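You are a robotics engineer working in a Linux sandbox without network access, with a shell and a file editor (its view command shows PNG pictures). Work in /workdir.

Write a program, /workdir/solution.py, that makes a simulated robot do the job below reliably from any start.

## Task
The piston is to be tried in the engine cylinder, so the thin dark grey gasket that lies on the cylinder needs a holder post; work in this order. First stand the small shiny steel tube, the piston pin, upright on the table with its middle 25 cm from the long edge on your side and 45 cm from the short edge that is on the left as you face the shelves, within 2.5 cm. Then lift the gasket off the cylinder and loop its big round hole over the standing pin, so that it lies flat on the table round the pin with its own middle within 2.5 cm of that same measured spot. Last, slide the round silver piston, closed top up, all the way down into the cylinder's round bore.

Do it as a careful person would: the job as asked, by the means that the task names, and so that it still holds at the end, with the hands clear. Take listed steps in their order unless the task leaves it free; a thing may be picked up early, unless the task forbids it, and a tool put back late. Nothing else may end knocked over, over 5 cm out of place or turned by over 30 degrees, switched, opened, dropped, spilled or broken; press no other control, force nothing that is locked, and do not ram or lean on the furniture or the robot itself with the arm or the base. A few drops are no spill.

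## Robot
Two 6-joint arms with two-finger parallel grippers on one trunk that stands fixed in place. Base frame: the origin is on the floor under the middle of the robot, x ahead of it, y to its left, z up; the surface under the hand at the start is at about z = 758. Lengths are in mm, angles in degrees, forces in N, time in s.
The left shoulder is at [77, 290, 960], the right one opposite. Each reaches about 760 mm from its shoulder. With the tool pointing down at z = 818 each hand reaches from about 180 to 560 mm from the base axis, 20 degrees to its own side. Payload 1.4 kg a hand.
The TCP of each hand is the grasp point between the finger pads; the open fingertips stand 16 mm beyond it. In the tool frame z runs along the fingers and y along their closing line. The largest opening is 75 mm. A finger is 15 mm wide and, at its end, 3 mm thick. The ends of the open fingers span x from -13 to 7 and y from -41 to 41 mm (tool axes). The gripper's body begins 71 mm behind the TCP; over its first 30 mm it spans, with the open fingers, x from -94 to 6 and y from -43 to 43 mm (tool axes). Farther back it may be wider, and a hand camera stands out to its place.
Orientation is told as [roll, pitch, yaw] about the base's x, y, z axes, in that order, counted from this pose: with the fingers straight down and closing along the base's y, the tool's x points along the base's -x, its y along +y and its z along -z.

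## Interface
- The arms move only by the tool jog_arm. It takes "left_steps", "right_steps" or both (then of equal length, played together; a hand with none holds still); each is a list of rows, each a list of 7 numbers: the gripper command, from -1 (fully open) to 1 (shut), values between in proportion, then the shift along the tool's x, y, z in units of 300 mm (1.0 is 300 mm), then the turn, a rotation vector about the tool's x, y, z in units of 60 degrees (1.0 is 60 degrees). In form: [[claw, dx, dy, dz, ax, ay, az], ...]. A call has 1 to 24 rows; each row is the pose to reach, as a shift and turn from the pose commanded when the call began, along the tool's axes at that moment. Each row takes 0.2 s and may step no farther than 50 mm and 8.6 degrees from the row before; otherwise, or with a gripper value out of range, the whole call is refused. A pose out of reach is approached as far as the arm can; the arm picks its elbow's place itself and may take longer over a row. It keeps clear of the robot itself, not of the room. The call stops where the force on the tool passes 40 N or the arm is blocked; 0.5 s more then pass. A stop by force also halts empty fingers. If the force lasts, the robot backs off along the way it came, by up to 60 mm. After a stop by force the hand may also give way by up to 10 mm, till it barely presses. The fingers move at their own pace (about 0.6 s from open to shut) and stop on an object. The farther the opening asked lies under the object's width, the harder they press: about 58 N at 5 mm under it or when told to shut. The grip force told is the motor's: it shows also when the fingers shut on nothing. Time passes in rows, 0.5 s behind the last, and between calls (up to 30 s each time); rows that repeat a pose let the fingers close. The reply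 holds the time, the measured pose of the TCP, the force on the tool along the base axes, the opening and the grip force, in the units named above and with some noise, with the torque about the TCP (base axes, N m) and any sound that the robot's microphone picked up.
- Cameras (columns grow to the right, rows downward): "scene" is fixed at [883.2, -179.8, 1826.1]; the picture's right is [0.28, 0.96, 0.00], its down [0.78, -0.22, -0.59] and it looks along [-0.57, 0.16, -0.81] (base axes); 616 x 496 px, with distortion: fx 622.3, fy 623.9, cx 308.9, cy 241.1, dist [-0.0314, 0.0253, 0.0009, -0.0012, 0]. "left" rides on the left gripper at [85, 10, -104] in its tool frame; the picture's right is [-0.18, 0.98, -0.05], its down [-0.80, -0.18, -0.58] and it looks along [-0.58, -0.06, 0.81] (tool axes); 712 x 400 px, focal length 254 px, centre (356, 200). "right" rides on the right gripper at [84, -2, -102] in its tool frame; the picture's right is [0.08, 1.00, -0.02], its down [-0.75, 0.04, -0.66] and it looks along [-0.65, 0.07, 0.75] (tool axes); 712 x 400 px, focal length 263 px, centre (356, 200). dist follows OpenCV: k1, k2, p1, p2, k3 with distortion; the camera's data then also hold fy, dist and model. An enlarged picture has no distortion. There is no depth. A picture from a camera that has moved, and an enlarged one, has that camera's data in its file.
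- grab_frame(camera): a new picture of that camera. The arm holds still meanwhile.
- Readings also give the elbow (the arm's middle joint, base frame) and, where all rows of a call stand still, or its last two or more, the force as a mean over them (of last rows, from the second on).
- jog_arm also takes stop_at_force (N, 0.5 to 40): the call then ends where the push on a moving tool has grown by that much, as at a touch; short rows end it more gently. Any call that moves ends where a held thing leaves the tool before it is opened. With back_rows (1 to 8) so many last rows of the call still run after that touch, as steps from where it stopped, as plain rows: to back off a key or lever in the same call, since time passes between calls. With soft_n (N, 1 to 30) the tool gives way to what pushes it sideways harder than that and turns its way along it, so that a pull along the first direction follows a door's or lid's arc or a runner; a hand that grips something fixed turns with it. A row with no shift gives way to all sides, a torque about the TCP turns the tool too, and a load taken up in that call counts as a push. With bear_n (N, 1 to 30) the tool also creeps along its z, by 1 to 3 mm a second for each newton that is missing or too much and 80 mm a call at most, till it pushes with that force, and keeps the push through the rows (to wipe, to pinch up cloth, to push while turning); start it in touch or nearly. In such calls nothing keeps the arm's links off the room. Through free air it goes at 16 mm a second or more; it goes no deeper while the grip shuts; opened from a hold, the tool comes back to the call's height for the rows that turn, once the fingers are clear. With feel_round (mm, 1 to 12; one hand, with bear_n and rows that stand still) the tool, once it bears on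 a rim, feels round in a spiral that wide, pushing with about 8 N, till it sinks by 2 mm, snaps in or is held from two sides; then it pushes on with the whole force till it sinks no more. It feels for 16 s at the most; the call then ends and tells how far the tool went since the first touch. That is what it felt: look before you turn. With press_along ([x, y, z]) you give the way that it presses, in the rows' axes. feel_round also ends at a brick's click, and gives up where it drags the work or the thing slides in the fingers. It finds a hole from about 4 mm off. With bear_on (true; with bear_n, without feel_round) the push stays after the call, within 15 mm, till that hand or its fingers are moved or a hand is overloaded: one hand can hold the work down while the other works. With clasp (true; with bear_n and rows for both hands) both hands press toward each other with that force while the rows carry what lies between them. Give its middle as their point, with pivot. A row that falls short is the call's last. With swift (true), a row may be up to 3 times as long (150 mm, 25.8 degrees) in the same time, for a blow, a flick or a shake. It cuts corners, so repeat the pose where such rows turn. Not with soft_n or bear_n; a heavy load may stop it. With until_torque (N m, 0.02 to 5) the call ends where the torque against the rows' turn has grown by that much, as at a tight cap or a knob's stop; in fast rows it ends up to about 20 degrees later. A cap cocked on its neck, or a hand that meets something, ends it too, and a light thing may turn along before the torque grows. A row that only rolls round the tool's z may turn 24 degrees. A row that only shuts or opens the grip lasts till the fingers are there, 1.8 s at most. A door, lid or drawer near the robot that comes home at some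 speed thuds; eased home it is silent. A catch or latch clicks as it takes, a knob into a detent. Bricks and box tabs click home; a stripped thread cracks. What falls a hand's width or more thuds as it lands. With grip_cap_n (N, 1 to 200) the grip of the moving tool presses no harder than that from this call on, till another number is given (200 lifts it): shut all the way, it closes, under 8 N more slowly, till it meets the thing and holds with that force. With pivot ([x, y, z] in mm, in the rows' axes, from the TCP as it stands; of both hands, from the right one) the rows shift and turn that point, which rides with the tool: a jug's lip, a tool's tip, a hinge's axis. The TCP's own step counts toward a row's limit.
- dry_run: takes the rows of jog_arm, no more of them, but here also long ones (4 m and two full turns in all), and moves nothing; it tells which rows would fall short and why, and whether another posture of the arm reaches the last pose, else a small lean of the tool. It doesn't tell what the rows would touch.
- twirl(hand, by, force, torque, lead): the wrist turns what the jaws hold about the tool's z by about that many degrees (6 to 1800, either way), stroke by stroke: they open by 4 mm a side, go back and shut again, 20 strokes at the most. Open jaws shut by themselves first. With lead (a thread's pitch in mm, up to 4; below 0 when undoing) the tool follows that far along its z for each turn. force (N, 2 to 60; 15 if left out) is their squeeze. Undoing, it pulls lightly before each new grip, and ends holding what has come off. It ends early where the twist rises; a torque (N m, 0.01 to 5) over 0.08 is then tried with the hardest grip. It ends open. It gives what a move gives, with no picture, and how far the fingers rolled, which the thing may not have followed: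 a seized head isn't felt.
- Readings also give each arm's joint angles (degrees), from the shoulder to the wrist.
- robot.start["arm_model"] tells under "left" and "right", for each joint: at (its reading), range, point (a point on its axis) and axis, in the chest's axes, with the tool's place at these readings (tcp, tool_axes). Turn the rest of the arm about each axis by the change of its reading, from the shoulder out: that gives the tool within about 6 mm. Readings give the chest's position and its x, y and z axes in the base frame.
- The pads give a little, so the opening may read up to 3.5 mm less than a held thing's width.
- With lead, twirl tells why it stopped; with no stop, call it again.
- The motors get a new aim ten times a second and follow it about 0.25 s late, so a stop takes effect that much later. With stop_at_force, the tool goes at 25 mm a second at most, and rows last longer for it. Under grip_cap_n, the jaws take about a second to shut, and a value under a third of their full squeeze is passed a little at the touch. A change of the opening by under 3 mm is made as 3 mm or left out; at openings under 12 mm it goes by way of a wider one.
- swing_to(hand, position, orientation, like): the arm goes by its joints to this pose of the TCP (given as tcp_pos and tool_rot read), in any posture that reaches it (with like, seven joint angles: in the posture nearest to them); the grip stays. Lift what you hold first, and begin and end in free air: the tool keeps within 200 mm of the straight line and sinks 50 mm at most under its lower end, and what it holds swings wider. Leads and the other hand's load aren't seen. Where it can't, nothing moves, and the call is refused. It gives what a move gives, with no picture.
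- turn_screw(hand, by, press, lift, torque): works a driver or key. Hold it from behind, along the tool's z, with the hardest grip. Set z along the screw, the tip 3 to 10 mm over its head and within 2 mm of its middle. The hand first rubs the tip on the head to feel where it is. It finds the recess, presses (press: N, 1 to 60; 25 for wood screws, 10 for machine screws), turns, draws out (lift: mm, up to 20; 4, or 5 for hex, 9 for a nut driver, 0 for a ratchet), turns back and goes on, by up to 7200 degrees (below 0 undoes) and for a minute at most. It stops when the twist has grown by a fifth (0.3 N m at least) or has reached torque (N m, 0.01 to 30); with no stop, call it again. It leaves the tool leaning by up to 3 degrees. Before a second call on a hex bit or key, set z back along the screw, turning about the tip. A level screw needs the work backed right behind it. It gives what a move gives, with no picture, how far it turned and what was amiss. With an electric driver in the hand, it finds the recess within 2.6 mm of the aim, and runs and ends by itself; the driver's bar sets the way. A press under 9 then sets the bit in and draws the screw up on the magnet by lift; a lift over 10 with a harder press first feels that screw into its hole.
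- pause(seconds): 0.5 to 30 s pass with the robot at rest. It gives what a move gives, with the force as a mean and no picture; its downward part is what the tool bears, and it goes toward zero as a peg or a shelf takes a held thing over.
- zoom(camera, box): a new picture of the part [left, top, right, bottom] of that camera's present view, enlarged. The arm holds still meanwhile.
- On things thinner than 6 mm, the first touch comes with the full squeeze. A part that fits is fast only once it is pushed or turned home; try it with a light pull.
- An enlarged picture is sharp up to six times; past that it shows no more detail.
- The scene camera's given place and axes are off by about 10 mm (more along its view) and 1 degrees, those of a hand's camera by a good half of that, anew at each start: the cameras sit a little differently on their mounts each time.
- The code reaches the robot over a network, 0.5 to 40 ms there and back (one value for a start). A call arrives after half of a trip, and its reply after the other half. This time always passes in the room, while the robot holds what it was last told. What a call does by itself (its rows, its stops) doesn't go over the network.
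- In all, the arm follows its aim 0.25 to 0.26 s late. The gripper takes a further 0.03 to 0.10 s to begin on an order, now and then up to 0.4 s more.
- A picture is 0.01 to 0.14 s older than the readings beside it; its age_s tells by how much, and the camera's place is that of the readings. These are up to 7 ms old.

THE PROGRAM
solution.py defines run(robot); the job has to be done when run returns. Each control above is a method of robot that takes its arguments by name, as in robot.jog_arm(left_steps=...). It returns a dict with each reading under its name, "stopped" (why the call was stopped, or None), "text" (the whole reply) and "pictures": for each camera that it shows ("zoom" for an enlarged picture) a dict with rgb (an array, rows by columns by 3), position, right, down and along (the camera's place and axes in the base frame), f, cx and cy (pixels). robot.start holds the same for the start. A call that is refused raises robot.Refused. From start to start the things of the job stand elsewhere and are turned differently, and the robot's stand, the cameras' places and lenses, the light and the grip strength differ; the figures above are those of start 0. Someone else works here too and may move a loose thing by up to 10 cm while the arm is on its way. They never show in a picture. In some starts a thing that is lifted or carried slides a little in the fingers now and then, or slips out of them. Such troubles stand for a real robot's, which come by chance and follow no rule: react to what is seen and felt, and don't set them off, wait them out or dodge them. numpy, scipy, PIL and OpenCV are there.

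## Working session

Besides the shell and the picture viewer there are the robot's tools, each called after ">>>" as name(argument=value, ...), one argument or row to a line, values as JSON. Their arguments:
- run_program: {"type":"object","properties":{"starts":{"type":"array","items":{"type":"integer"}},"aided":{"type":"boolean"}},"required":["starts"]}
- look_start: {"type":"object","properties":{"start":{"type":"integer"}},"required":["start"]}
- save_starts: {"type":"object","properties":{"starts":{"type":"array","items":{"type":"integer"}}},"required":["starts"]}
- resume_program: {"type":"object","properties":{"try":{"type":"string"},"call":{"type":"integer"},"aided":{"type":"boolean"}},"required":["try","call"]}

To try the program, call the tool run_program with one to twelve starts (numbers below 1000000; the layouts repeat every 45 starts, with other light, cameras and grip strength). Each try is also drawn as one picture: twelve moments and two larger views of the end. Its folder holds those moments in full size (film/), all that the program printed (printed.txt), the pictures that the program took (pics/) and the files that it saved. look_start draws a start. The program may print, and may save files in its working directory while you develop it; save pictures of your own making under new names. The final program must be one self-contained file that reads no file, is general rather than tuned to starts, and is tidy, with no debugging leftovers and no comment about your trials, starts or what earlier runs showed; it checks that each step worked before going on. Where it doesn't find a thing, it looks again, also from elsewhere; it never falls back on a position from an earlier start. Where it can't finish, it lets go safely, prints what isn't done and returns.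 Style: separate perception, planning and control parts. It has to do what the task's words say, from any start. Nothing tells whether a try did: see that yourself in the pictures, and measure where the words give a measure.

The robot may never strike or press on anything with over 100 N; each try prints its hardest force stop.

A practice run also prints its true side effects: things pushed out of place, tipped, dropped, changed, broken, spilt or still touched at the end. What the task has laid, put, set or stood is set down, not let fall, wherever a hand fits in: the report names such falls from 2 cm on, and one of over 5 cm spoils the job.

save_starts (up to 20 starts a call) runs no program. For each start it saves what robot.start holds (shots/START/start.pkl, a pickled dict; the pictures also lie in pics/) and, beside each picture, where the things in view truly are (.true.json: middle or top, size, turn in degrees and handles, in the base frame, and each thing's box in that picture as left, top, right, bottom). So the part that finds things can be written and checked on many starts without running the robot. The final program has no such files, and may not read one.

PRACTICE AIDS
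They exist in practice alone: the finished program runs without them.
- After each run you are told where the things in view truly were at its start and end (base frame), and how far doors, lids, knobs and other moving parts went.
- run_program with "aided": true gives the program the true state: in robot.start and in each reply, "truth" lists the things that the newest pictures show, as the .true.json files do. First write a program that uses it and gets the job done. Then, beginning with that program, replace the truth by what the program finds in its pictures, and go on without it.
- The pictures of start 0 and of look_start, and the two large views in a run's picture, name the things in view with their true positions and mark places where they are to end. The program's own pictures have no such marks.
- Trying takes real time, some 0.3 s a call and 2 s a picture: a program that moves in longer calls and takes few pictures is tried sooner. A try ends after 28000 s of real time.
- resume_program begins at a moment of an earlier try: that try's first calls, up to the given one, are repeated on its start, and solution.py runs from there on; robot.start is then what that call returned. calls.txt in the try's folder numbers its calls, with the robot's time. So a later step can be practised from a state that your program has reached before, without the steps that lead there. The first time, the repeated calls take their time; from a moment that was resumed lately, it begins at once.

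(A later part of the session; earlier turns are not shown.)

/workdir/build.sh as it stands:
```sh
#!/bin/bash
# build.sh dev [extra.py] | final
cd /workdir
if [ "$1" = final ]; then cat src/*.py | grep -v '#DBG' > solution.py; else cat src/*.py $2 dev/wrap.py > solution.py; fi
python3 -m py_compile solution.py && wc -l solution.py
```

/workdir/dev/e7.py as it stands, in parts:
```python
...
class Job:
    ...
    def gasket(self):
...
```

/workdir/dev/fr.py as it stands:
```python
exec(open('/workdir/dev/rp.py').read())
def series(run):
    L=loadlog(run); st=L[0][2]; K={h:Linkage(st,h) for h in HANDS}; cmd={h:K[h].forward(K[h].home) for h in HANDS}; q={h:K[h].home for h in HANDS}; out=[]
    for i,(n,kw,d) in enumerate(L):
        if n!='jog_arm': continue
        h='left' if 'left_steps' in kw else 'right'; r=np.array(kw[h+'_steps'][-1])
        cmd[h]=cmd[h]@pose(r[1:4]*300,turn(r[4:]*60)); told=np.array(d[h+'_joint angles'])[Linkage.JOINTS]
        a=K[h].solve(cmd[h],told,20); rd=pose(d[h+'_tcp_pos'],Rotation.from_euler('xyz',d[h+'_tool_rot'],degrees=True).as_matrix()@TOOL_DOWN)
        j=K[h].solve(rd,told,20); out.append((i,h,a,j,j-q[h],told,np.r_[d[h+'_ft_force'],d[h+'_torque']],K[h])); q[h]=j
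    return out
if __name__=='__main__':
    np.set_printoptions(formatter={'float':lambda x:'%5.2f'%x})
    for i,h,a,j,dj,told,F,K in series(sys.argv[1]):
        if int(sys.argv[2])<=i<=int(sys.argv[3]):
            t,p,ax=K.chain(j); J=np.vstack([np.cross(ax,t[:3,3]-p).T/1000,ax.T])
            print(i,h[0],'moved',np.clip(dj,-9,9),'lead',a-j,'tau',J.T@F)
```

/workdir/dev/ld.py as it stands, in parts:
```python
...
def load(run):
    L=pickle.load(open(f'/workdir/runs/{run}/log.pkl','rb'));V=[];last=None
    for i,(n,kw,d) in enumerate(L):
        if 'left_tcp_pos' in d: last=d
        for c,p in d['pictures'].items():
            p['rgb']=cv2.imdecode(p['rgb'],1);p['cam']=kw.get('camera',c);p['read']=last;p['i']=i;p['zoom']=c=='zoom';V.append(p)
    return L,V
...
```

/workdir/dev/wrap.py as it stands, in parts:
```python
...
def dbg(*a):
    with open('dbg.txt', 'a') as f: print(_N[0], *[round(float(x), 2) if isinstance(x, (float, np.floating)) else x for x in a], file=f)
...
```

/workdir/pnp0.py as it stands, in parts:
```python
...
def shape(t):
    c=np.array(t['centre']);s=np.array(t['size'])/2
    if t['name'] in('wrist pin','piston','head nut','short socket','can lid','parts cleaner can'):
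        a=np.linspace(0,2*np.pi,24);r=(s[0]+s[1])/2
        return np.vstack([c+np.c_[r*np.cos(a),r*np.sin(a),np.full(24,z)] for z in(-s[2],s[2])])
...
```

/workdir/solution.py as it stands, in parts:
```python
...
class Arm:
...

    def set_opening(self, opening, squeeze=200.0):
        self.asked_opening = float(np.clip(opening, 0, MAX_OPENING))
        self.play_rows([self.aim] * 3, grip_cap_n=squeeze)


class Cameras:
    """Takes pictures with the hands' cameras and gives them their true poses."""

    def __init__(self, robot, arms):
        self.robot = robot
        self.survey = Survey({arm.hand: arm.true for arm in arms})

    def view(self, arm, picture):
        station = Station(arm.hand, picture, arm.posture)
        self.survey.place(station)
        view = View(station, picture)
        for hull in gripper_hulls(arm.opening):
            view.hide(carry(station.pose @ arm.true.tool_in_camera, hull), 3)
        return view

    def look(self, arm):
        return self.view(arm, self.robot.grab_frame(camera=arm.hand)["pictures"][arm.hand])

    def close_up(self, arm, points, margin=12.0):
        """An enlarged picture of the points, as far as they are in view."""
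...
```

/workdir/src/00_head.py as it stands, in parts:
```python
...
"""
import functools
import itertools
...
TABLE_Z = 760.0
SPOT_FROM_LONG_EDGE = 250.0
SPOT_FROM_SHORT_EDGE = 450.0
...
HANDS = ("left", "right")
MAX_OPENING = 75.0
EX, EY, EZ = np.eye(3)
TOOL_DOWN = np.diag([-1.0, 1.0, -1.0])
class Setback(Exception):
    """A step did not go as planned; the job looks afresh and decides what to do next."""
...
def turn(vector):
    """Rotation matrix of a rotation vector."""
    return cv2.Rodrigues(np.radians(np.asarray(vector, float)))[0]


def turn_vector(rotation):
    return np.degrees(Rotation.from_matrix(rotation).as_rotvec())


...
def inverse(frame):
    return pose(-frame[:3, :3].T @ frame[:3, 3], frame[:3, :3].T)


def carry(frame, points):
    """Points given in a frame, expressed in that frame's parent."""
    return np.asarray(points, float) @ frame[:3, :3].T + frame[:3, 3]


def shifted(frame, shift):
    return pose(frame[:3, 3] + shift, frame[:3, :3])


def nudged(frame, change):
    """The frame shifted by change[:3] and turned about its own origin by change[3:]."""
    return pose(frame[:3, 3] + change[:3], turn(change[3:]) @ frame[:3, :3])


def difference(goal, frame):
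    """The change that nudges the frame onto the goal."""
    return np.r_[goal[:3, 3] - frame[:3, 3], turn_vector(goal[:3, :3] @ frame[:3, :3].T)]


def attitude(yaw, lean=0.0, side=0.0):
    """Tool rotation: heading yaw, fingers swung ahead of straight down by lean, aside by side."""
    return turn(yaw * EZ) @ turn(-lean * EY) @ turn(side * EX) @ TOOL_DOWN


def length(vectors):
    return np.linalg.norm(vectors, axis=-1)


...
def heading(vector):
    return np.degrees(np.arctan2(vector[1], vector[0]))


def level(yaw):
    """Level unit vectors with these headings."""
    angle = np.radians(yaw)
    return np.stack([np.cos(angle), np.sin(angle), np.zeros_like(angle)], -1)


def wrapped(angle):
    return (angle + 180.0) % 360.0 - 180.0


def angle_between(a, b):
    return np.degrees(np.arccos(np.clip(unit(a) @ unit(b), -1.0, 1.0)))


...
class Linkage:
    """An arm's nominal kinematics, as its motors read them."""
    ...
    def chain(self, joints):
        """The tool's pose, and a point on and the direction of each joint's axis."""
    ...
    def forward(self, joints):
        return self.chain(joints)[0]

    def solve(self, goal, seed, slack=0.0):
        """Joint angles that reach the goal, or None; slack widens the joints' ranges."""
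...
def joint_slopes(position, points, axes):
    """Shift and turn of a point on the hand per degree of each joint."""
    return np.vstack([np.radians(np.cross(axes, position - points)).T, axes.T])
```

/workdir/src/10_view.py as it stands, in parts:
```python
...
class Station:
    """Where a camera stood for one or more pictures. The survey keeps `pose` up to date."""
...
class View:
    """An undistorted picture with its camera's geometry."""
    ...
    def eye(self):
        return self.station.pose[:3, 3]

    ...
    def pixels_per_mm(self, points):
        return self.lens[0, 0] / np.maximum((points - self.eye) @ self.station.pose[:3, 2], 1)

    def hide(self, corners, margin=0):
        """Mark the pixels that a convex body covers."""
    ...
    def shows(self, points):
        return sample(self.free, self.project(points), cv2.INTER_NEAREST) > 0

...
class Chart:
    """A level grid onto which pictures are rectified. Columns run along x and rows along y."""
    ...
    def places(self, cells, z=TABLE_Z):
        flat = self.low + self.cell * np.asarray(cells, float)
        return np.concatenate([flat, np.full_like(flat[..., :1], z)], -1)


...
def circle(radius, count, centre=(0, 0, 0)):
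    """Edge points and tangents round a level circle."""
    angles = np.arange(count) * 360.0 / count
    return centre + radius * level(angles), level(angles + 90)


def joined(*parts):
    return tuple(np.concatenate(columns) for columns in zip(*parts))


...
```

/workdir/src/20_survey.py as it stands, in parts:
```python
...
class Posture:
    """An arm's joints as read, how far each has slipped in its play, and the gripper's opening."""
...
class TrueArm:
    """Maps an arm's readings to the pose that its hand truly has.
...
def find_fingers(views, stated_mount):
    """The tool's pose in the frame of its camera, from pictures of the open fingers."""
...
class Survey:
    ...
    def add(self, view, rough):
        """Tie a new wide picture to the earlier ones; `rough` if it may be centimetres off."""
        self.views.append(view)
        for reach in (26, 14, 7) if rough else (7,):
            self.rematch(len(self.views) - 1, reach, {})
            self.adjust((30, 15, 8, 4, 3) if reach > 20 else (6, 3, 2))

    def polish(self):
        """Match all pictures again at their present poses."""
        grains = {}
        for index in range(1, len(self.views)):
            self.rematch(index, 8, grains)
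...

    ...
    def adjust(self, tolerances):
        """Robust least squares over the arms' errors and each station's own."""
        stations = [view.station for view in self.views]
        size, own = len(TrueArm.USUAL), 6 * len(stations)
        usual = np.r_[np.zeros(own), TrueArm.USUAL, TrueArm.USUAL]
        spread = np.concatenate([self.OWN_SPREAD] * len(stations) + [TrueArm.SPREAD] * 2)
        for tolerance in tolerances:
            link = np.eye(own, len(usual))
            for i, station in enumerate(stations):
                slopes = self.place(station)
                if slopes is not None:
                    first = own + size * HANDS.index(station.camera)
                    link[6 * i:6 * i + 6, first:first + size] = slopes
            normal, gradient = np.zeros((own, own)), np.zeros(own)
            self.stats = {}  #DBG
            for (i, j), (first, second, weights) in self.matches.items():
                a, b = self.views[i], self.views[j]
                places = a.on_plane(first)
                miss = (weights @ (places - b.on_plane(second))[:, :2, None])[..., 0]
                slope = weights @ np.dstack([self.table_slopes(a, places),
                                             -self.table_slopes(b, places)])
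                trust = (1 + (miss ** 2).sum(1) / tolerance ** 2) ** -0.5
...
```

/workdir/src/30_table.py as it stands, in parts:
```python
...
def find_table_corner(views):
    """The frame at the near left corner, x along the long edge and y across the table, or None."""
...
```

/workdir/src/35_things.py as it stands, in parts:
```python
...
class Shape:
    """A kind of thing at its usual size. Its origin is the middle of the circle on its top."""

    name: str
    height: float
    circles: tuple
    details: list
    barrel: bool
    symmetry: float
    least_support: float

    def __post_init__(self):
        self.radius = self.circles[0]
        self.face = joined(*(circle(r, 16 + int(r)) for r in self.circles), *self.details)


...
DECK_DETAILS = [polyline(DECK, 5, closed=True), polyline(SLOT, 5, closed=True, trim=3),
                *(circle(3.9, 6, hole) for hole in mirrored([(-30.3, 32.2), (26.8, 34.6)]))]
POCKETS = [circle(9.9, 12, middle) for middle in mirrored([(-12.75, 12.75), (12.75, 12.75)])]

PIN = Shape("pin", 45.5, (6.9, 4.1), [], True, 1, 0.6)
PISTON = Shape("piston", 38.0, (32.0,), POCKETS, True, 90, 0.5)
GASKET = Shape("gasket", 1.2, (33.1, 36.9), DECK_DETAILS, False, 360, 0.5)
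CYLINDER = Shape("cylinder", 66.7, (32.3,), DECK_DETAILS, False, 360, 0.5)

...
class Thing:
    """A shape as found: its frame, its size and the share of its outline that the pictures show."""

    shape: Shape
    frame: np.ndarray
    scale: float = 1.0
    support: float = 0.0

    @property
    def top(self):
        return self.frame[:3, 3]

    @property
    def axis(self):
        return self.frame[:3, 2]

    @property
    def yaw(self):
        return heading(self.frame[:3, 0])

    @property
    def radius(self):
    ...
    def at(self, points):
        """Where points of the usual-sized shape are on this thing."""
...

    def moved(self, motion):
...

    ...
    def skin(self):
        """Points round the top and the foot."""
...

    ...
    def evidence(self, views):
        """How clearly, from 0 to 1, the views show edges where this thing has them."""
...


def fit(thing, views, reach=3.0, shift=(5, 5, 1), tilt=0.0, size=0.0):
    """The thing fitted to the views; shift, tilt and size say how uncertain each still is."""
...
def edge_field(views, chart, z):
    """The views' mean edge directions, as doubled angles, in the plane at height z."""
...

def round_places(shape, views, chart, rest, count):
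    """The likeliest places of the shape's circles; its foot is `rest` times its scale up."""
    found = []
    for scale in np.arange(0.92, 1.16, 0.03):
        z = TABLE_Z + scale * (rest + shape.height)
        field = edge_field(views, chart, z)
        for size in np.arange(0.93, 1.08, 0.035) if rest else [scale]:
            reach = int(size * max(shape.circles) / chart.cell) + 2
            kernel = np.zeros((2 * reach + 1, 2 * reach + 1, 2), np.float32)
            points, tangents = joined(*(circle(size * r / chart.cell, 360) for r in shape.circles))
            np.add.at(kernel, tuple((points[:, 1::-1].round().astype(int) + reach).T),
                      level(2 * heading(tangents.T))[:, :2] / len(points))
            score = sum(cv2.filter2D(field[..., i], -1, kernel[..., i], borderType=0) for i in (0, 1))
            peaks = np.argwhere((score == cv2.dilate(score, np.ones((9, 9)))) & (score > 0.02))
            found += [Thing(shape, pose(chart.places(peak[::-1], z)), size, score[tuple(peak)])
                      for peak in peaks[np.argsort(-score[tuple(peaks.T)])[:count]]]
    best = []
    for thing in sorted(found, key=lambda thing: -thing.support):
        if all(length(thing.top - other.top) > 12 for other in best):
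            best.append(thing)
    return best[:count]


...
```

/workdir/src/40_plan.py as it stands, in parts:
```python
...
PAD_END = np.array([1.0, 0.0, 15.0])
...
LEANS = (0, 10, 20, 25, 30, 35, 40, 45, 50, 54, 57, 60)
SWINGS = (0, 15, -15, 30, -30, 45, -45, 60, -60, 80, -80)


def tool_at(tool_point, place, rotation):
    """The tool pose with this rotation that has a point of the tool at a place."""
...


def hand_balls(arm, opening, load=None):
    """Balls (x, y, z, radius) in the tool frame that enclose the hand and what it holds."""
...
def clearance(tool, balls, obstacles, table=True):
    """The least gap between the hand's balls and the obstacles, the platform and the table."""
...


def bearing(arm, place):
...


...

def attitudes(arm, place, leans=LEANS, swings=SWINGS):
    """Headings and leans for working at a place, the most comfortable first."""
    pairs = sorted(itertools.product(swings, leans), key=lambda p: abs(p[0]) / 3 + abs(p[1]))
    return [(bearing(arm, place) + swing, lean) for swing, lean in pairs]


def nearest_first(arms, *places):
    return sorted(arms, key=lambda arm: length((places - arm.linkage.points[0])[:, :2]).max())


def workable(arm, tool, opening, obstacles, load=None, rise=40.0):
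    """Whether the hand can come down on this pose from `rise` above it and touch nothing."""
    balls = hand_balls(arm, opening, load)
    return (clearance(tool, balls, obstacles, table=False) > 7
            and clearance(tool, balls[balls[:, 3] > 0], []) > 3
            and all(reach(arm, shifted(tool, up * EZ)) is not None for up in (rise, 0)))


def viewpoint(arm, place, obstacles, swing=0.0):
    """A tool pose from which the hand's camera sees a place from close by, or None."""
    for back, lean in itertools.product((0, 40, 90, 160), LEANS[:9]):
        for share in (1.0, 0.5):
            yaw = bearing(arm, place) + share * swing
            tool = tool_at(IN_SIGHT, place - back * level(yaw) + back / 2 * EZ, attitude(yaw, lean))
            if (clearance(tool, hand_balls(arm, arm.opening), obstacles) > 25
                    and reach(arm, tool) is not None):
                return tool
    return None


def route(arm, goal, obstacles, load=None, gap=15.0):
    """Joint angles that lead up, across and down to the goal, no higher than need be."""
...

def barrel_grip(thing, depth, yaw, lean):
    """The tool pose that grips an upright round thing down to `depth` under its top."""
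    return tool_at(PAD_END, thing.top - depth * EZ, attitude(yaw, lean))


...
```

```bash
cd /workdir && cp -r src src_old2 && python3 - <<'E'
import re
s=open('src/20_survey.py').read()
s=s.replace('''                slopes = self.place(station)
                if slopes is not None:
                    first = own + size * HANDS.index(station.camera)
                    link[6 * i:6 * i + 6, first:first + size] = slopes
''','''                first = own + size * HANDS.index(station.camera)
                link[6 * i:6 * i + 6, first:first + size] = self.place(station)
''')
open('src/20_survey.py','w').write(s)

s=open('src/35_things.py').read()
a=s.index('def round_places'); 
s=s[:a]+'''def usual_levels(shape, rest=0.0):
    """Heights of the top, each with its sizes, for a thing that stands on one `rest` high."""
    return [(TABLE_Z + scale * (rest + shape.height), np.arange(0.93, 1.08, 0.035) if rest else [scale])
            for scale in np.arange(0.92, 1.16, 0.03)]


def round_places(shape, views, chart, levels, count):
    """The likeliest places of the shape's circles."""
    found = []
    for z, sizes in levels:
        field = edge_field(views, chart, z)
        for size in sizes:
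            outline = joined(*(circle(size * r, 360) for r in shape.circles))
            found += [Thing(shape, pose(chart.places(cell, z)), size, score)
                      for cell, score in best_matches(field, chart, *outline, count)]
    return strongest_apart(found, count)


def best_matches(field, chart, points, tangents, count):
    """The cells, and their scores, where a level outline agrees best with an edge field."""
    cells = (points[:, 1::-1] / chart.cell).round().astype(int)
    reach = np.abs(cells).max()
    kernel = np.zeros((2 * reach + 1, 2 * reach + 1, 2), np.float32)
    np.add.at(kernel, tuple((cells + reach).T), level(2 * heading(tangents.T))[:, :2] / len(cells))
    score = sum(cv2.filter2D(field[..., i], -1, kernel[..., i], borderType=0) for i in (0, 1))
    peaks = np.argwhere((score == cv2.dilate(score, np.ones((9, 9)))) & (score > 0.02))
    peaks = peaks[np.argsort(-score[tuple(peaks.T)])[:count]]
    return [(peak[::-1], score[tuple(peak)]) for peak in peaks]


def strongest_apart(things, count):
    best = []
    for thing in sorted(things, key=lambda thing: -thing.support):
        if all(length(thing.top - other.top) > 12 for other in best):
            best.append(thing)
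    return best[:count]


def closest_views(thing, views, count=4):
    showing = [view for view in views if view.shows(thing.at(thing.shape.face[0])).mean() > 0.5]
    return sorted(showing, key=lambda view: -view.pixels_per_mm(thing.top))[:count]


def search(shape, views, region, levels, count=4):
    """Upright things of this shape that the views may show in a region, the likeliest first."""
    things, unsure = [], len(levels) > 1
    for guess in round_places(shape, views, Chart(*region, 1.2), levels, count):
        near = closest_views(guess, views)
        sizes = min(levels, key=lambda pair: abs(pair[0] - guess.top[2]))[1]
        turns = [Thing(shape, pose(guess.top, turn(yaw * EZ)), size)
                 for size in sizes for yaw in np.arange(0, shape.symmetry, 2)]
        turned = max(turns, key=lambda thing: thing.evidence(near))
        things.append(fit(turned, near, shift=(5, 5, len(sizes)), size=0.04 * unsure))
        dbg('   cand', shape.name, guess.top, guess.support, '->', things[-1].top, things[-1].yaw, things[-1].scale, things[-1].support)  #DBG
    return strongest_apart(things, count)


'''
s=s.replace('''    symmetry: float
    least_support: float
''','''    symmetry: float
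    weight: float
''')
s=s.replace('[], True, 1, 0.6)','[], True, 1, 0.35)').replace('True, 90, 0.5)','True, 90, 1.3)').replace('(33.1, 36.9), DECK_DETAILS, False, 360, 0.5)','(33.1, 36.9), DECK_DETAILS, False, 360, 0.5)').replace('(32.3,), DECK_DETAILS, False, 360, 0.5)','(32.3,), DECK_DETAILS, False, 360, 9.0)')
open('src/35_things.py','w').write(s)

s=open('src/40_plan.py').read()
a=s.index('def attitudes'); b=s.index('def nearest_first'); s=s[:a]+s[b:]
a=s.index('def workable'); b=s.index('def viewpoint')
s=s[:a]+'''def ease(arm, tool, balls, obstacles, rise):
    """The elbow's least bend, up to EASY_ELBOW, as the hand comes down on a pose; 0 if it cannot."""
    if (clearance(tool, balls, obstacles, table=False) < 7
            or clearance(tool, balls[balls[:, 2] < -20], []) < 3):
        return 0.0
    bend = EASY_ELBOW
    for up in (rise, 0):
        joints = reach(arm, shifted(tool, up * EZ))
        if joints is None:
            return 0.0
        bend = min(bend, joints[2])
    return bend


def easiest(options):
    """Of pairs of ease and choice, the first that is quite easy, or else the easiest."""
    best = 0.0, None
    for option in options:
        best = max(best, option, key=lambda pair: pair[0])
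        if best[0] >= EASY_ELBOW:
            break
    return best


'''+s[b:]
a=s.index('def barrel_grip')
s=s[:a]+'''def grips_from_above(arms, place_at):
    """Arms with tool poses that put the fingertips at place_at(lean), the most upright first."""
    for lean, swing in sorted(itertools.product(LEANS, SWINGS), key=lambda p: p[0] + abs(p[1])):
        place = place_at(lean)
        for arm in nearest_first(arms, place):
            yield arm, tool_at(PAD_END, place, attitude(bearing(arm, place) + swing, lean))


def pin_grips(arms, pin):
    """Grips on the pin, less deep where the camera would come near the table."""
    return grips_from_above(arms, lambda lean: pin.top - np.interp(lean, (40, 60), (26, 8)) * EZ)


def piston_grips(arms, piston):
    return grips_from_above(arms, lambda lean: piston.top - 11 * EZ)


def web_grips(arms, gasket, depth):
    """Tool poses that close across the web between the gasket's big hole and its slot."""
    place = gasket.at(WEB_MIDDLE) - depth * EZ
    for lean in LEANS:
        for arm, side in itertools.product(nearest_first(arms, place), (90, -90)):
            yield arm, tool_at(PAD_END, place, attitude(gasket.yaw + side, lean))


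@dataclass
class Transfer:
    """An arm that takes a thing to a target, and the tool's pose in the thing's frame."""

    arm: "Arm"
    thing: Thing
    target: Thing
    grip: np.ndarray
    opening: float


def turned_targets(arm, target, grip, pivot):
    """The target turned about an upright through the pivot, the handiest for the arm first."""
    ahead = bearing(arm, pivot) + 90 - heading((target.frame @ grip)[:3, 1])
    return [target.moved(pose(pivot, turn((ahead + swing) * EZ)) @ pose(-pivot)) for swing in SWINGS]


def plan_transfer(thing, grips, opening, target, obstacles, pivot=None, rise=45.0):
    """The easiest of the grips that also reaches the target, which may turn about the pivot."""
    def options():
        for arm, tool in grips:
            balls, grip = hand_balls(arm, opening), inverse(thing.frame) @ tool
            taking = ease(arm, tool, balls, obstacles[0], 45.0)
            if taking:
                ends = [target] if pivot is None else turned_targets(arm, target, grip, pivot)
                putting, end = easiest((ease(arm, end.frame @ grip, balls, obstacles[1], rise), end)
                                       for end in ends)
                yield min(taking, putting), Transfer(arm, thing, end, grip, opening)

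    bend, transfer = easiest(options())
    if not bend:
        raise Setback(f"no arm can move the {thing.shape.name}")
    dbg('PLAN', thing.shape.name, transfer.arm.hand, 'bend', bend, 'lean', angle_between(transfer.grip[:3, 2], -EZ), 'swing', *(wrapped(heading((t.frame @ transfer.grip)[:3, 1]) - 90 - bearing(transfer.arm, t.top)) for t in (thing, transfer.target)))  #DBG
    return transfer


'''
s=s.replace("SWINGS = (0, 15, -15, 30, -30, 45, -45, 60, -60, 80, -80)\n","SWINGS = (0, 20, -20, 40, -40, 60, -60, 85, -85)\nEASY_ELBOW = 50.0\n")
open('src/40_plan.py','w').write(s)
s=open('src/35_things.py').read()
s=s.replace("POCKETS =","WEB_MIDDLE, WEB_WIDTH, GASKET_MIDDLE = (43.0, 0, 0), 19.7, (15.75, 0, 0)\nPOCKETS =")
open('src/35_things.py','w').write(s)
E
cat > src/50_control.py <<'E'
# ======================================================================================
# Control
# ======================================================================================

class Arm:
    """Moves one hand to true poses.

    Each joint is a spring with friction between its aim and its angle. So an aim leads its joint
    by the friction's lag in the direction of travel, and by what a load or a push takes.
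    """

    FRICTION_LAG = np.array([0.14, 0.6, 0.42, 0.24, 0.3, 0.28])
    STIFFNESS = np.radians([80e3, 80e3, 80e3, 10e3, 10e3, 10e3])

    def __init__(self, robot, hand):
        self.robot, self.hand = robot, hand
        self.linkage = Linkage(robot.start, hand)
        self.true = TrueArm(self.linkage, robot.start["pictures"][hand])
        self.joints = self.aim = self.linkage.home
        self.play, self.strain = np.zeros((2, 6))
        self.opening = self.asked_opening = MAX_OPENING
        self.load = None

    @property
    def pose(self):
        return self.true.tool(self.joints, self.play)

    @property
    def position(self):
        return self.pose[:3, 3]

    @property
    def posture(self):
        return Posture(self.joints, self.play, self.opening)

    @property
    def held(self):
        """The load, which is kept in the tool frame, as it is in the world."""
        return self.load.moved(self.pose)

    @property
    def work_point(self):
        """The point in the tool frame that is steered and that pushes."""
        return self.load.foot if self.load else PAD_END

    def play_rows(self, aims, **options):
        """Command a run of joint aims, a row or more to each, and take in the readings."""
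        aims = [aim for start, end in zip([self.aim] + aims, aims) for aim in self.split(start, end)]
        for first in range(0, len(aims), 24):
            batch = aims[first:first + 24]
            origin = inverse(self.linkage.forward(self.aim))
            claw = 1 - 2 * self.asked_opening / MAX_OPENING
            steps = [origin @ self.linkage.forward(aim) for aim in batch]
            rows = [np.r_[claw, s[:3, 3] / 300, turn_vector(s[:3, :3]) / 60].tolist() for s in steps]
            try:
                reply = self.robot.jog_arm(**{self.hand + "_steps": rows}, **options)
            except self.robot.Refused as refusal:
                raise Setback(f"a move was refused ({refusal})") from refusal
            self.take_readings(reply, batch)
            if reply["stopped"]:
                self.regain_aim()
                raise Setback(f"the {self.hand} arm stopped ({reply['stopped']})")

    def regain_aim(self):
        """A stopped call leaves the aim unknown: set it anew to where the arm is."""
        tool = self.linkage.forward(self.joints)
        angles = Rotation.from_matrix(tool[:3, :3] @ TOOL_DOWN).as_euler("xyz", degrees=True)
        self.aim, self.strain = self.joints, np.zeros(6)
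        with contextlib.suppress(self.robot.Refused):
            reply = self.robot.swing_to(hand=self.hand, position=tool[:3, 3].tolist(),
                                        orientation=angles.tolist(),
                                        like=np.insert(self.joints, 2, 0).tolist())
            self.take_readings(reply, [self.aim])

    def split(self, start, end):
        """The aims that lead from one to the next in steps that a row can take."""
        change = difference(self.linkage.forward(end), self.linkage.forward(start))
        count = int(np.ceil(max(length(change[:3]) / 46, length(change[3:]) / 8, 1)))
        return np.linspace(start, end, count + 1)[1:]

    def take_readings(self, reply, aims):
        rotation = Rotation.from_euler("xyz", reply[self.hand + "_tool_rot"], degrees=True)
        read = pose(reply[self.hand + "_tcp_pos"], rotation.as_matrix() @ TOOL_DOWN)
        told = np.array(reply[self.hand + "_joint angles"])[Linkage.JOINTS]
        joints = self.linkage.solve(read, told, slack=20.0)
        joints = told if joints is None else np.clip(joints, told - 0.1, told + 0.1)
        lag, passing = self.FRICTION_LAG, self.joints
        load_lead = self.lead_for(joints)
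        for aim in np.array(aims[:-1]).reshape(-1, 6) - load_lead:
            following = np.clip(passing, aim - lag, aim + lag)
            self.play = np.clip(self.play + passing - following, -TrueArm.PLAY, TrueArm.PLAY)
            passing = following
        self.play = np.clip(self.play + passing - joints, -TrueArm.PLAY, TrueArm.PLAY)
        self.joints, self.aim = joints, aims[-1]
        self.opening = reply[self.hand + "_width"]
        dbg('  ', self.hand[0], reply['time'], carry(self.pose, self.work_point), 'lead', self.aim - joints, 'F', np.array(reply[self.hand + "_ft_force"]), 'w', self.opening, reply[self.hand + '_gripper_force'], reply['stopped'] or '')  #DBG

    def lead_for(self, joints, push=0.0):
        """How far the aims must lead the joints to bear the load and to push with a force (N)."""
        tool, points, axes = self.linkage.chain(joints)
        force = push + (self.load.weight if self.load else 0.0) * EZ
        return np.cross(axes, carry(tool, self.work_point) - points) @ force / self.STIFFNESS

    def line(self, start, seed, goal, stride):
        """Joint angles along a straight line, one set to a row; None if it leaves the reach."""
        change, path = difference(goal, start), [seed]
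        count = int(np.ceil(max(length(change[:3]) / stride, length(change[3:]) * 4 / stride, 1)))
        for i in range(count):
            waypoint = nudged(start, change * (i + 1) / count)
            path.append(self.true.solve(waypoint, path[-1], self.play, slack=2.0))
            if path[-1] is None:
                return None
        return path[1:]

    def follow(self, path, push=0.0, keep_lead=False):
        """Go through the joint angles. With keep_lead, the lead that is unaccounted for stays."""
        extra = keep_lead * (self.aim - self.joints - self.strain - self.lead_for(self.joints))
        aims = []
        for before, joints in zip([self.joints] + path, path):
            share = np.clip(np.abs(joints - before) / 0.15, 0, 1) ** 2
            sliding = 0.85 * self.FRICTION_LAG * np.sign(joints - before)
            self.strain = self.strain + share * (sliding - self.strain)
            aims.append(joints + self.strain + self.lead_for(joints, push) + extra)
        self.play_rows(aims + aims[-1:] * 2)

    def move(self, goal, stride=10.0, push=0.0, keep_lead=False):
        path = self.line(self.pose, self.joints, goal, stride)
        if path is None:
            raise Setback(f"the {self.hand} arm cannot reach along its way")
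        self.follow(path, push, keep_lead)

    def rise(self, height, stride=8.0):
        self.move(shifted(self.pose, height * EZ), stride)

    def press(self, push=0.0):
        """Stay in place and ease the push up, or down, to this force."""
        self.strain = np.zeros(6)
        self.play_rows(list(np.linspace(self.aim, self.joints + self.lead_for(self.joints, push), 5)))

    def miss(self, goal):
        return carry(goal, self.work_point) - carry(self.pose, self.work_point)

    def settle(self, goal, within=0.6):
        """Go to the goal. The wrist, which sticks the least, takes out the last level error."""
        self.move(goal, 6.0)
        for _ in range(3):
            if length(self.miss(goal)) > 3:
                self.move(goal, 4.0, keep_lead=True)
        for _ in range(6):
            miss = self.miss(goal)[:2]
            dbg('     miss', self.miss(goal), difference(goal, self.pose)[3:])  #DBG
            if length(miss) < within:
                break
            tool, points, axes = self.linkage.chain(self.joints)
            slopes = joint_slopes(carry(tool, self.work_point), points, axes)[:2, 3:5]
            step = np.r_[0, 0, 0, np.linalg.solve(slopes.T @ slopes + 0.3 * np.eye(2),
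                                                  slopes.T @ miss), 0]
            resting = self.joints + self.lead_for(self.joints)
            way = np.sign(step) * (np.abs(step) > 0.08)
            self.strain = way * np.maximum(way * (self.aim - resting), 0.6 * self.FRICTION_LAG)
            self.play_rows([resting + self.strain + 0.8 * step] * 2)

    def lower(self, goal, step=3.0):
        """Go down to the goal by steps. True if the hand is held up before it gets there."""
        shortfall = 0.0
        for _ in range(40):
            left = -self.miss(goal)[2]
            if left < 1 or shortfall > 3.5:
                break
            next_left = max(left - step, 0)
            self.move(shifted(goal, next_left * EZ), 3.0, keep_lead=True)
            behind = -self.miss(goal)[2] - next_left
            shortfall = shortfall + behind if behind > 0.6 * (left - next_left) else 0.0
        return shortfall > 3.5

    def set_opening(self, opening, squeeze=200.0, rows=1):
        start = self.opening
        for asked in np.linspace(start, np.clip(opening, 0, MAX_OPENING), rows + 1)[1:]:
            self.asked_opening = float(asked)
            self.play_rows([self.aim] * 3, grip_cap_n=squeeze)


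E
sed -n '/^class Cameras/,$p' src_old2/50_control.py >> src/50_control.py
sed -i 's/^import functools/import contextlib\nimport functools/' src/00_head.py
python3 - <<'E'
s=open('/workdir/src/35_things.py').read()
s=s.replace('''    @property
    def foot(self):''','''    @property
    def weight(self):
        return self.scale ** 3 * self.shape.weight

    @property
    def foot(self):''')
open('/workdir/src/35_things.py','w').write(s)
s=open('/workdir/src/50_control.py').read()
a=s.index('    def set_opening'); b=s.index('class Cameras')
s=s[:a]+'''    def set_opening(self, opening, squeeze=200.0):
        self.asked_opening = float(np.clip(opening, 0, MAX_OPENING))
        self.play_rows([self.aim] * 3, grip_cap_n=squeeze)


'''+s[b:]
open('/workdir/src/50_control.py','w').write(s)
E
cat > dev/t.py <<'E'
import sys; sys.argv=['x']; __name__='x'
exec(open('/workdir/dev/fr.py').read())
for run in ['014_start0','014_start17','015_start17']:
    S=series(run)
    for hand in HANDS:
        d=np.array([np.r_[j-told,told[2]] for i,h,a,j,dj,told,F,K in S if h==hand and j is not None])
        if len(d): print(run,hand,d.mean(0),d.std(0),np.abs(d).max(0))
E
python3 dev/t.py
```

```text
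Traceback (most recent call last):
  File "/workdir/dev/t.py", line 2, in <module>
    exec(open('/workdir/dev/fr.py').read())
    ~~~~^^^^^^^^^^^^^^^^^^^^^^^^^^^^^^^^^^^
  File "<string>", line 1, in <module>
  File "<string>", line 4, in <module>
  File "/workdir/src/40_plan.py", line 129, in <module>
    @dataclass
     ^^^^^^^^^
AttributeError: 'NoneType' object has no attribute '__dict__'. Did you mean: '__dir__'?
```

```bash
cd /workdir && sed -i 's/    arm: "Arm"/    arm: object/' src/40_plan.py && python3 dev/t.py
```

```text
014_start0 left [-0.    0.02  0.   -0.01 -0.    0.01 72.76] [ 0.04  0.05  0.1   0.06  0.03  0.05 20.66] [  0.07   0.1    0.27   0.19   0.08   0.09 103.1 ]
014_start0 right [ -0.     0.01   0.05  -0.05   0.01  -0.01 108.81] [ 0.04  0.05  0.06  0.06  0.04  0.05 25.13] [  0.08   0.11   0.21   0.19   0.09   0.1  128.  ]
014_start17 left [ 0.    0.03 -0.11  0.08  0.   -0.   69.79] [ 0.03  0.08  0.14  0.08  0.04  0.04 29.17] [  0.07   0.28   0.61   0.38   0.1    0.1  107.  ]
014_start17 right [ 0.01  0.04 -0.09  0.09  0.01  0.01 70.33] [ 0.03  0.04  0.07  0.06  0.05  0.05 15.4 ] [  0.06   0.14   0.28   0.19   0.11   0.1  100.6 ]
015_start17 left [ 0.01  0.03 -0.11  0.07 -0.04  0.02 66.86] [ 0.03  0.06  0.11  0.08  0.05  0.03 23.12] [ 0.07  0.13  0.31  0.24  0.11  0.08 91.3 ]
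```

```bash
cd /workdir && sed -i 's/joints = told if joints is None else np.clip(joints, told - 0.1, told + 0.1)/joints = told if joints is None else joints/' src/50_control.py && cat > src/60_job.py <<'E'
# ======================================================================================
# The job
# ======================================================================================

TOUR = {"left": [(330, 250, 980, 0, 0, 0), (400, 400, 1000, 35, 5, 0), (380, 420, 980, 85, 0, 0),
                 (400, 230, 960, 55, 5, -15), (560, 250, 930, 10, 25, 0),
                 (600, 100, 940, -25, 40, 0), (450, 80, 930, -10, 10, -15),
                 (360, 40, 940, -80, 5, 0), (330, 120, 920, -30, -10, 0)],
        "right": [(330, -180, 980, 0, 0, 0), (330, -80, 920, -15, -8, 0), (400, -20, 940, 20, 5, 15),
                  (380, -100, 970, 85, 0, 0), (450, -70, 940, 70, 15, -10),
                  (580, -80, 940, 25, 35, 0), (500, -180, 930, 5, 15, -10)]}
PARKING = {"left": pose((230, 480, 1020), attitude(45, 10)),
           "right": pose((230, -480, 1020), attitude(-45, 10))}
WORK_AREA = (120, -360), (860, 420)
CONVINCING = 0.6


def around(place, radius):
    return place[:2] - radius, place[:2] + radius


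class Bench:
    """Knows where things are, moves the hands among them, and looks again when in doubt."""

    def __init__(self, robot):
        self.arms = [Arm(robot, hand) for hand in HANDS]
        self.cameras = Cameras(robot, self.arms)
        self.things, self.spot = {}, None
        for arm in self.arms:
            picture = robot.start["pictures"][arm.hand]
            view = View(Station(arm.hand, picture), picture)
            arm.true.tool_in_camera = find_fingers([view], arm.true.stated_mount)

    def all_but(self, *shapes):
        return [thing for shape, thing in self.things.items() if shape not in shapes]

    def park(self, arm):
        if length(arm.position - PARKING[arm.hand][:3, 3]) > 60:
            arm.follow(route(arm, PARKING[arm.hand], self.all_but()))

    def go(self, arm, goal):
        for other in self.arms:
            if other is not arm:
                self.park(other)
        arm.follow(route(arm, goal, self.all_but(arm.load and arm.load.shape), arm.load))

    def tour(self):
        views = []
        for arm in self.arms:
            for *place, yaw, lean, side in TOUR[arm.hand]:
                outward = level(bearing(arm, np.array(place)) - 90)
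                goals = (pose(place, turn(tip * outward) @ attitude(yaw, lean, side))
                         for tip in range(0, 32, 4))
                goal = next((goal for goal in goals if reach(arm, goal) is not None), None)
                if goal is not None:
                    self.go(arm, goal)
                    views.append(self.cameras.look(arm))
                    self.cameras.survey.add(views[-1], rough=True)
        self.cameras.survey.polish()
        return views

    def survey(self):
        views = self.tour()
        self.corner = find_table_corner(views)
        self.spot = carry(self.corner, (SPOT_FROM_SHORT_EDGE, SPOT_FROM_LONG_EDGE, 0))
        for shape, rest in ((PIN, 0), (PISTON, 0), (GASKET, CYLINDER.height)):
            self.things[shape] = search(shape, views, WORK_AREA, usual_levels(shape, rest))[0]
        gasket = self.things[GASKET]
        self.things[CYLINDER] = Thing(CYLINDER, shifted(gasket.frame, -gasket.height * EZ),
                                      (gasket.foot[2] - TABLE_Z) / CYLINDER.height)

    def inspect(self, thing):
        """The thing as two close looks show it, and the wide views that go with them."""
        arm, wide, close = nearest_first(self.arms, thing.top)[0], [], []
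        for swing in (35, -35):
            self.go(arm, viewpoint(arm, thing.skin.mean(0) + thing.height / 2 * EZ, self.all_but(), swing))
            wide.append(self.cameras.look(arm))
            self.cameras.survey.add(wide[-1], False)
            close.append(self.cameras.close_up(arm, thing.skin))
            close[-1].station = wide[-1].station
        found = fit(thing, close, shift=(5, 5, 2), size=0.04)
        dbg('INSPECT', thing.shape.name, found.top, found.top - thing.top, found.yaw, found.scale, found.support)  #DBG
        return found, wide

    def find(self, shape):
        known = self.things[shape]
        thing, views = self.inspect(known)
        if thing.support < CONVINCING:
            for guess in search(shape, views, around(known.top, 190), [(known.top[2], [known.scale])]):
                thing = self.inspect(guess)[0]
                if thing.support > CONVINCING:
                    break
            else:
                raise Setback(f"the {shape.name} is not to be found")
        self.things[shape] = thing
        return thing

    def glance(self, arm, thing, reach=3.0):
        """The thing as one close look from where the hand is shows it."""
        view = self.cameras.close_up(arm, thing.skin)
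        if arm.load:
            view.hide(arm.held.skin, 6)
        found = fit(thing, [view], reach, shift=(5, 5, 0.3))
        dbg('GLANCE', thing.shape.name, found.top, found.top - thing.top, found.yaw, found.support)  #DBG
        if found.support < CONVINCING:
            raise Setback(f"the {thing.shape.name} is not where it was")
        self.things[thing.shape] = found
        return found

    def check_hold(self, arm):
        """Look how the load sits in the fingers."""
        view = self.cameras.close_up(arm, arm.held.skin)
        held = fit(arm.held, [view], shift=(3, 3, 3))
        tilted = fit(arm.held, [view], 6.0, shift=(3, 3, 3), tilt=3)
        dbg('HOLD', held.shape.name, held.top - arm.held.top, held.support, 'tilted', tilted.top - arm.held.top, tilted.axis * 57.3, tilted.support)  #DBG
        if tilted.support > held.support + 0.12:
            held = tilted
        if held.support > 0.5:
            arm.load = held.moved(inverse(arm.pose))


class Job:
    def __init__(self, robot):
        self.bench = Bench(robot)

    def pick_up(self, plan, width, squeeze):
        bench, arm, thing = self.bench, plan.arm, plan.thing
        depth = thing.skin[:, 2].max() - carry(thing.frame @ plan.grip, PAD_END)[2]
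        arm.set_opening(plan.opening)
        bench.go(arm, shifted(thing.frame @ plan.grip, (depth + 20) * EZ))
        thing = bench.glance(arm, thing)
        arm.settle(shifted(thing.frame @ plan.grip, (depth + 7) * EZ))
        thing = bench.glance(arm, thing)
        arm.settle(thing.frame @ plan.grip, 1.2)
        if length(arm.miss(thing.frame @ plan.grip)) > 3.5:
            raise Setback(f"the fingers do not get round the {thing.shape.name}")
        arm.set_opening(0, squeeze)
        if abs(arm.opening - width + 1) > 3.5:
            raise Setback(f"the fingers have not closed on the {thing.shape.name}")
        aside = carry(inverse(arm.pose) @ thing.frame @ plan.grip, PAD_END)[1]
        arm.load = thing.moved(pose(-aside * EY) @ inverse(arm.pose))
        arm.rise(20, 4.0)
        bench.check_hold(arm)

    def placing(self, arm, target):
        """The tool pose that has the load at the target."""
        return target.frame @ inverse(arm.load.frame)

    def let_go(self, arm, wider, rise):
        self.bench.things[arm.load.shape], arm.load = arm.held, None
        arm.press(0.0)
        arm.set_opening(arm.opening + wider)
        arm.rise(rise)

    def stand_pin(self):
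        bench = self.bench
        pin = bench.find(PIN)
        target = replace(pin, frame=pose(bench.spot + pin.height * EZ))
        plan = plan_transfer(pin, pin_grips(bench.arms, pin), 45, target, [bench.all_but(PIN)] * 2, bench.spot)
        arm = plan.arm
        self.pick_up(plan, 2 * pin.radius, 30)
        bench.go(arm, shifted(self.placing(arm, plan.target), 18 * EZ))
        bench.check_hold(arm)
        arm.settle(shifted(self.placing(arm, plan.target), 6 * EZ), 1.5)
        arm.lower(shifted(self.placing(arm, plan.target), -10 * EZ), 2.0)
        self.let_go(arm, 26, 50)
        bench.glance(arm, plan.target, 6)

    def slide_gasket(self, gasket):
        bench = self.bench
        for _ in range(4):
            way = (bench.things[CYLINDER].top - gasket.at(WEB_MIDDLE)) * [1, 1, 0]
            dbg('SLIDE', way)  #DBG
            if length(way) < 7:
                return gasket
            plan = plan_transfer(gasket, web_grips(bench.arms, gasket, 0), 0, gasket.moved(pose(way)),
                                 [bench.all_but(GASKET, CYLINDER)] * 2)
            arm = plan.arm
            arm.set_opening(0)
            bench.go(arm, shifted(gasket.frame @ plan.grip, 22 * EZ))
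            gasket = bench.glance(arm, gasket)
            arm.settle(shifted(gasket.frame @ plan.grip, 8 * EZ), 1.5)
            arm.lower(shifted(gasket.frame @ plan.grip, -6 * EZ))
            start = arm.pose
            arm.press(-6 * EZ)
            push, goal = -6 * EZ, shifted(arm.pose, way)
            for _ in range(6):
                arm.move(goal, 3.0, push)
                miss = arm.miss(goal) * [1, 1, 0]
                if length(miss) < 3:
                    break
                push = push + 0.13 * miss
            moved = -arm.miss(start) * [1, 1, 0]
            arm.press(-3 * EZ)
            arm.press(0.0)
            arm.move(shifted(start, moved + 25 * EZ))
            view = bench.cameras.close_up(arm, gasket.moved(pose(moved)).skin)
            gasket = search(GASKET, [view], around(gasket.top + moved / 2, 80), [(gasket.top[2], [gasket.scale])])[0]
            bench.things[GASKET] = gasket
        raise Setback("the gasket does not slide")

    def loop_gasket(self):
        bench = self.bench
        gasket = self.slide_gasket(bench.find(GASKET))
        pin = bench.things[PIN]
        target = replace(gasket, frame=pose(np.r_[pin.top[:2] - (2, 0), TABLE_Z + gasket.height]))
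        plan = plan_transfer(gasket, web_grips(bench.arms, gasket, 4), 31, target,
                             [bench.all_but(GASKET, CYLINDER), bench.all_but(GASKET)], pin.top, 70)
        arm = plan.arm
        self.pick_up(plan, WEB_WIDTH * gasket.scale, 15)
        bench.go(arm, shifted(self.placing(arm, plan.target), (pin.height + 18) * EZ))
        bench.check_hold(arm)
        bench.cameras.look(arm)  #DBG
        arm.settle(shifted(self.placing(arm, plan.target), 12 * EZ), 1.5)
        arm.lower(shifted(self.placing(arm, plan.target), -5 * EZ))
        bench.cameras.look(arm)  #DBG
        self.let_go(arm, 7, pin.height + 20)
        bench.glance(arm, plan.target, 6)

    def insert_piston(self):
        bench = self.bench
        cylinder = bench.find(CYLINDER)
        piston = bench.find(PISTON)
        target = replace(piston, frame=pose(cylinder.top + 14 * EZ))
        plan = plan_transfer(piston, piston_grips(bench.arms, piston), MAX_OPENING, target,
                             [bench.all_but(PISTON), bench.all_but(PISTON, CYLINDER)], cylinder.top)
        arm = plan.arm
        self.pick_up(plan, 2 * piston.radius, 200)

        def over_bore(height, tilt=0.0, aside=0.0):
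            rotation = plan.target.frame[:3, :3] @ arm.load.frame[:3, :3].T
            across = rotation[:, 1]
            return tool_at(arm.load.foot, cylinder.top + height * EZ + aside * np.cross(across, EZ),
                           turn(tilt * across) @ rotation)

        bench.go(arm, over_bore(20))
        bench.check_hold(arm)
        arm.settle(over_bore(8, 5, -1.5), 1.5)
        bench.check_hold(arm)
        cylinder = bench.glance(arm, cylinder)
        arm.settle(over_bore(5, 5, -1.5))
        arm.lower(over_bore(-6, 5, -1.5), 2.0)
        bench.cameras.look(arm)  #DBG
        for tilt in (5, 2.5, 0, 0, 0, 0):
            depth = cylinder.top[2] - arm.held.foot[2]
            arm.move(over_bore(-depth - 2, tilt, tilt / 2), 2.0, -3.5 * EZ)
            dbg('INSERT', tilt, arm.held.foot - cylinder.top, arm.held.axis * 57.3)  #DBG
        bench.cameras.look(arm)  #DBG
        self.let_go(arm, 12, 40)
        bench.cameras.look(arm)  #DBG


def run(robot):
    job = Job(robot)
    job.bench.survey()
    job.stand_pin()
    job.loop_gasket()
    job.insert_piston()
    for arm in job.bench.arms:
        job.bench.park(arm)
E
./build.sh dev
```

```text
1576 solution.py
```

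>>> run_program(
  starts=[0,17],
  aided=true,
)

```text
start 0: the program crashed; ended at 183 s after 109 calls; force stops 0; side effects: head gasket is still touched; head gasket was dragged, not carried; picture: runs/018_start0/film.png
truly, at the start (base frame, mm): wrist pin middle [491.0, 84.0, 782.0], turned 175.0 degrees; folding table top top [580.0, -342.0, 758.0], turned -92.0 degrees; steel head gasket middle [354.0, -162.0, 825.0], turned -92.0 degrees; piston middle [257.0, -20.0, 776.0], turned -75.0 degrees; cylinder bore top [355.0, -147.0, 758.0], turned -104.0 degrees; engine cylinder middle [354.0, -150.0, 791.0], turned -92.0 degrees; head nut middle [587.0, 10.0, 762.0], turned 36.0 degrees; head nut middle [630.0, -42.0, 762.0], turned -28.0 degrees; short socket middle [522.0, -466.0, 771.0], turned -119.0 degrees; can lid middle [615.0, -467.0, 940.0], turned -17.0 degrees; head nut middle [623.0, 18.0, 762.0], turned -30.0 degrees; parts cleaner can middle [615.0, -467.0, 847.0], turned -17.0 degrees; spark plug middle [663.0, 301.0, 833.0], turned -102.0 degrees; steel rule middle [519.0, -522.0, 759.0], turned 180.0 degrees; cylinder head middle [659.0, 285.0, 791.0], turned -102.0 degrees; head nut middle [677.0, 16.0, 762.0], turned -128.0 degrees
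truly, at the end (base frame, mm): wrist pin middle [390.0, 128.0, 782.0], turned 174.0 degrees; folding table top top [580.0, -342.0, 758.0], turned -92.0 degrees; steel head gasket middle [360.0, -129.0, 825.0], turned -93.0 degrees; piston middle [257.0, -20.0, 776.0], turned -75.0 degrees; cylinder bore top [355.0, -147.0, 758.0], turned -104.0 degrees; engine cylinder middle [354.0, -150.0, 791.0], turned -92.0 degrees; head nut middle [587.0, 10.0, 762.0], turned 36.0 degrees; head nut middle [630.0, -42.0, 762.0], turned -28.0 degrees; head nut middle [623.0, 18.0, 762.0], turned -30.0 degrees; short socket middle [522.0, -466.0, 771.0], turned -119.0 degrees; head nut middle [677.0, 16.0, 762.0], turned -128.0 degrees; parts cleaner can middle [615.0, -467.0, 847.0], turned -17.0 degrees; steel rule middle [519.0, -522.0, 759.0], turned 180.0 degrees; cylinder stud middle [558.0, 491.0, 761.0], turned -93.0 degrees; cylinder stud middle [556.0, 451.0, 761.0], turned -89.0 degrees; can lid middle [615.0, -467.0, 940.0], turned -17.0 degrees
truly, parts that move: small torque wrench setting grip turns from 0 (shut) to 270 (open) degrees: 0 at the start, 0 to 0 on the way, 0 at the end
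Traceback (most recent call last):
  File "solution.py", line 1574, in run
    try: _run(rec)
         ~~~~^^^^^
  File "solution.py", line 1535, in run
    job.loop_gasket()
    ~~~~~~~~~~~~~~~^^
  File "solution.py", line 1488, in loop_gasket
    self.pick_up(plan, WEB_WIDTH * gasket.scale, 15)
    ~~~~~~~~~~~~^^^^^^^^^^^^^^^^^^^^^^^^^^^^^^^^^^^^
  File "solution.py", line 1414, in pick_up
    raise Setback(f"the fingers do not get round the {thing.shape.name}")
<run_path>.Setback: the fingers do not get round the gasket

start 17: the program crashed; ended at 179 s after 105 calls; force stops 0; side effects: head gasket is still touched; head gasket was dragged, not carried; picture: runs/018_start17/film.png
truly, at the start (base frame, mm): wrist pin middle [612.0, 130.0, 788.0], turned -179.0 degrees; folding table top top [666.0, -313.0, 766.0], turned -90.0 degrees; steel head gasket middle [583.0, -143.0, 839.0], turned -90.0 degrees; piston middle [371.0, -154.0, 787.0], turned 113.0 degrees; cylinder bore top [583.0, -127.0, 766.0], turned -102.0 degrees; engine cylinder middle [583.0, -131.0, 802.0], turned -90.0 degrees; cylinder stud middle [614.0, 479.0, 770.0], turned -87.0 degrees; cylinder stud middle [615.0, 519.0, 770.0], turned -91.0 degrees; cylinder stud middle [620.0, 498.0, 770.0], turned -89.0 degrees; cylinder stud middle [621.0, 538.0, 770.0], turned -93.0 degrees
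truly, at the end (base frame, mm): 
Traceback (most recent call last):
  File "solution.py", line 1574, in run
    try: _run(rec)
         ~~~~^^^^^
  File "solution.py", line 1535, in run
    job.loop_gasket()
    ~~~~~~~~~~~~~~~^^
  File "solution.py", line 1488, in loop_gasket
    self.pick_up(plan, WEB_WIDTH * gasket.scale, 15)
    ~~~~~~~~~~~~^^^^^^^^^^^^^^^^^^^^^^^^^^^^^^^^^^^^
  File "solution.py", line 1414, in pick_up
    raise Setback(f"the fingers do not get round the {thing.shape.name}")
<run_path>.Setback: the fingers do not get round the gasket
```

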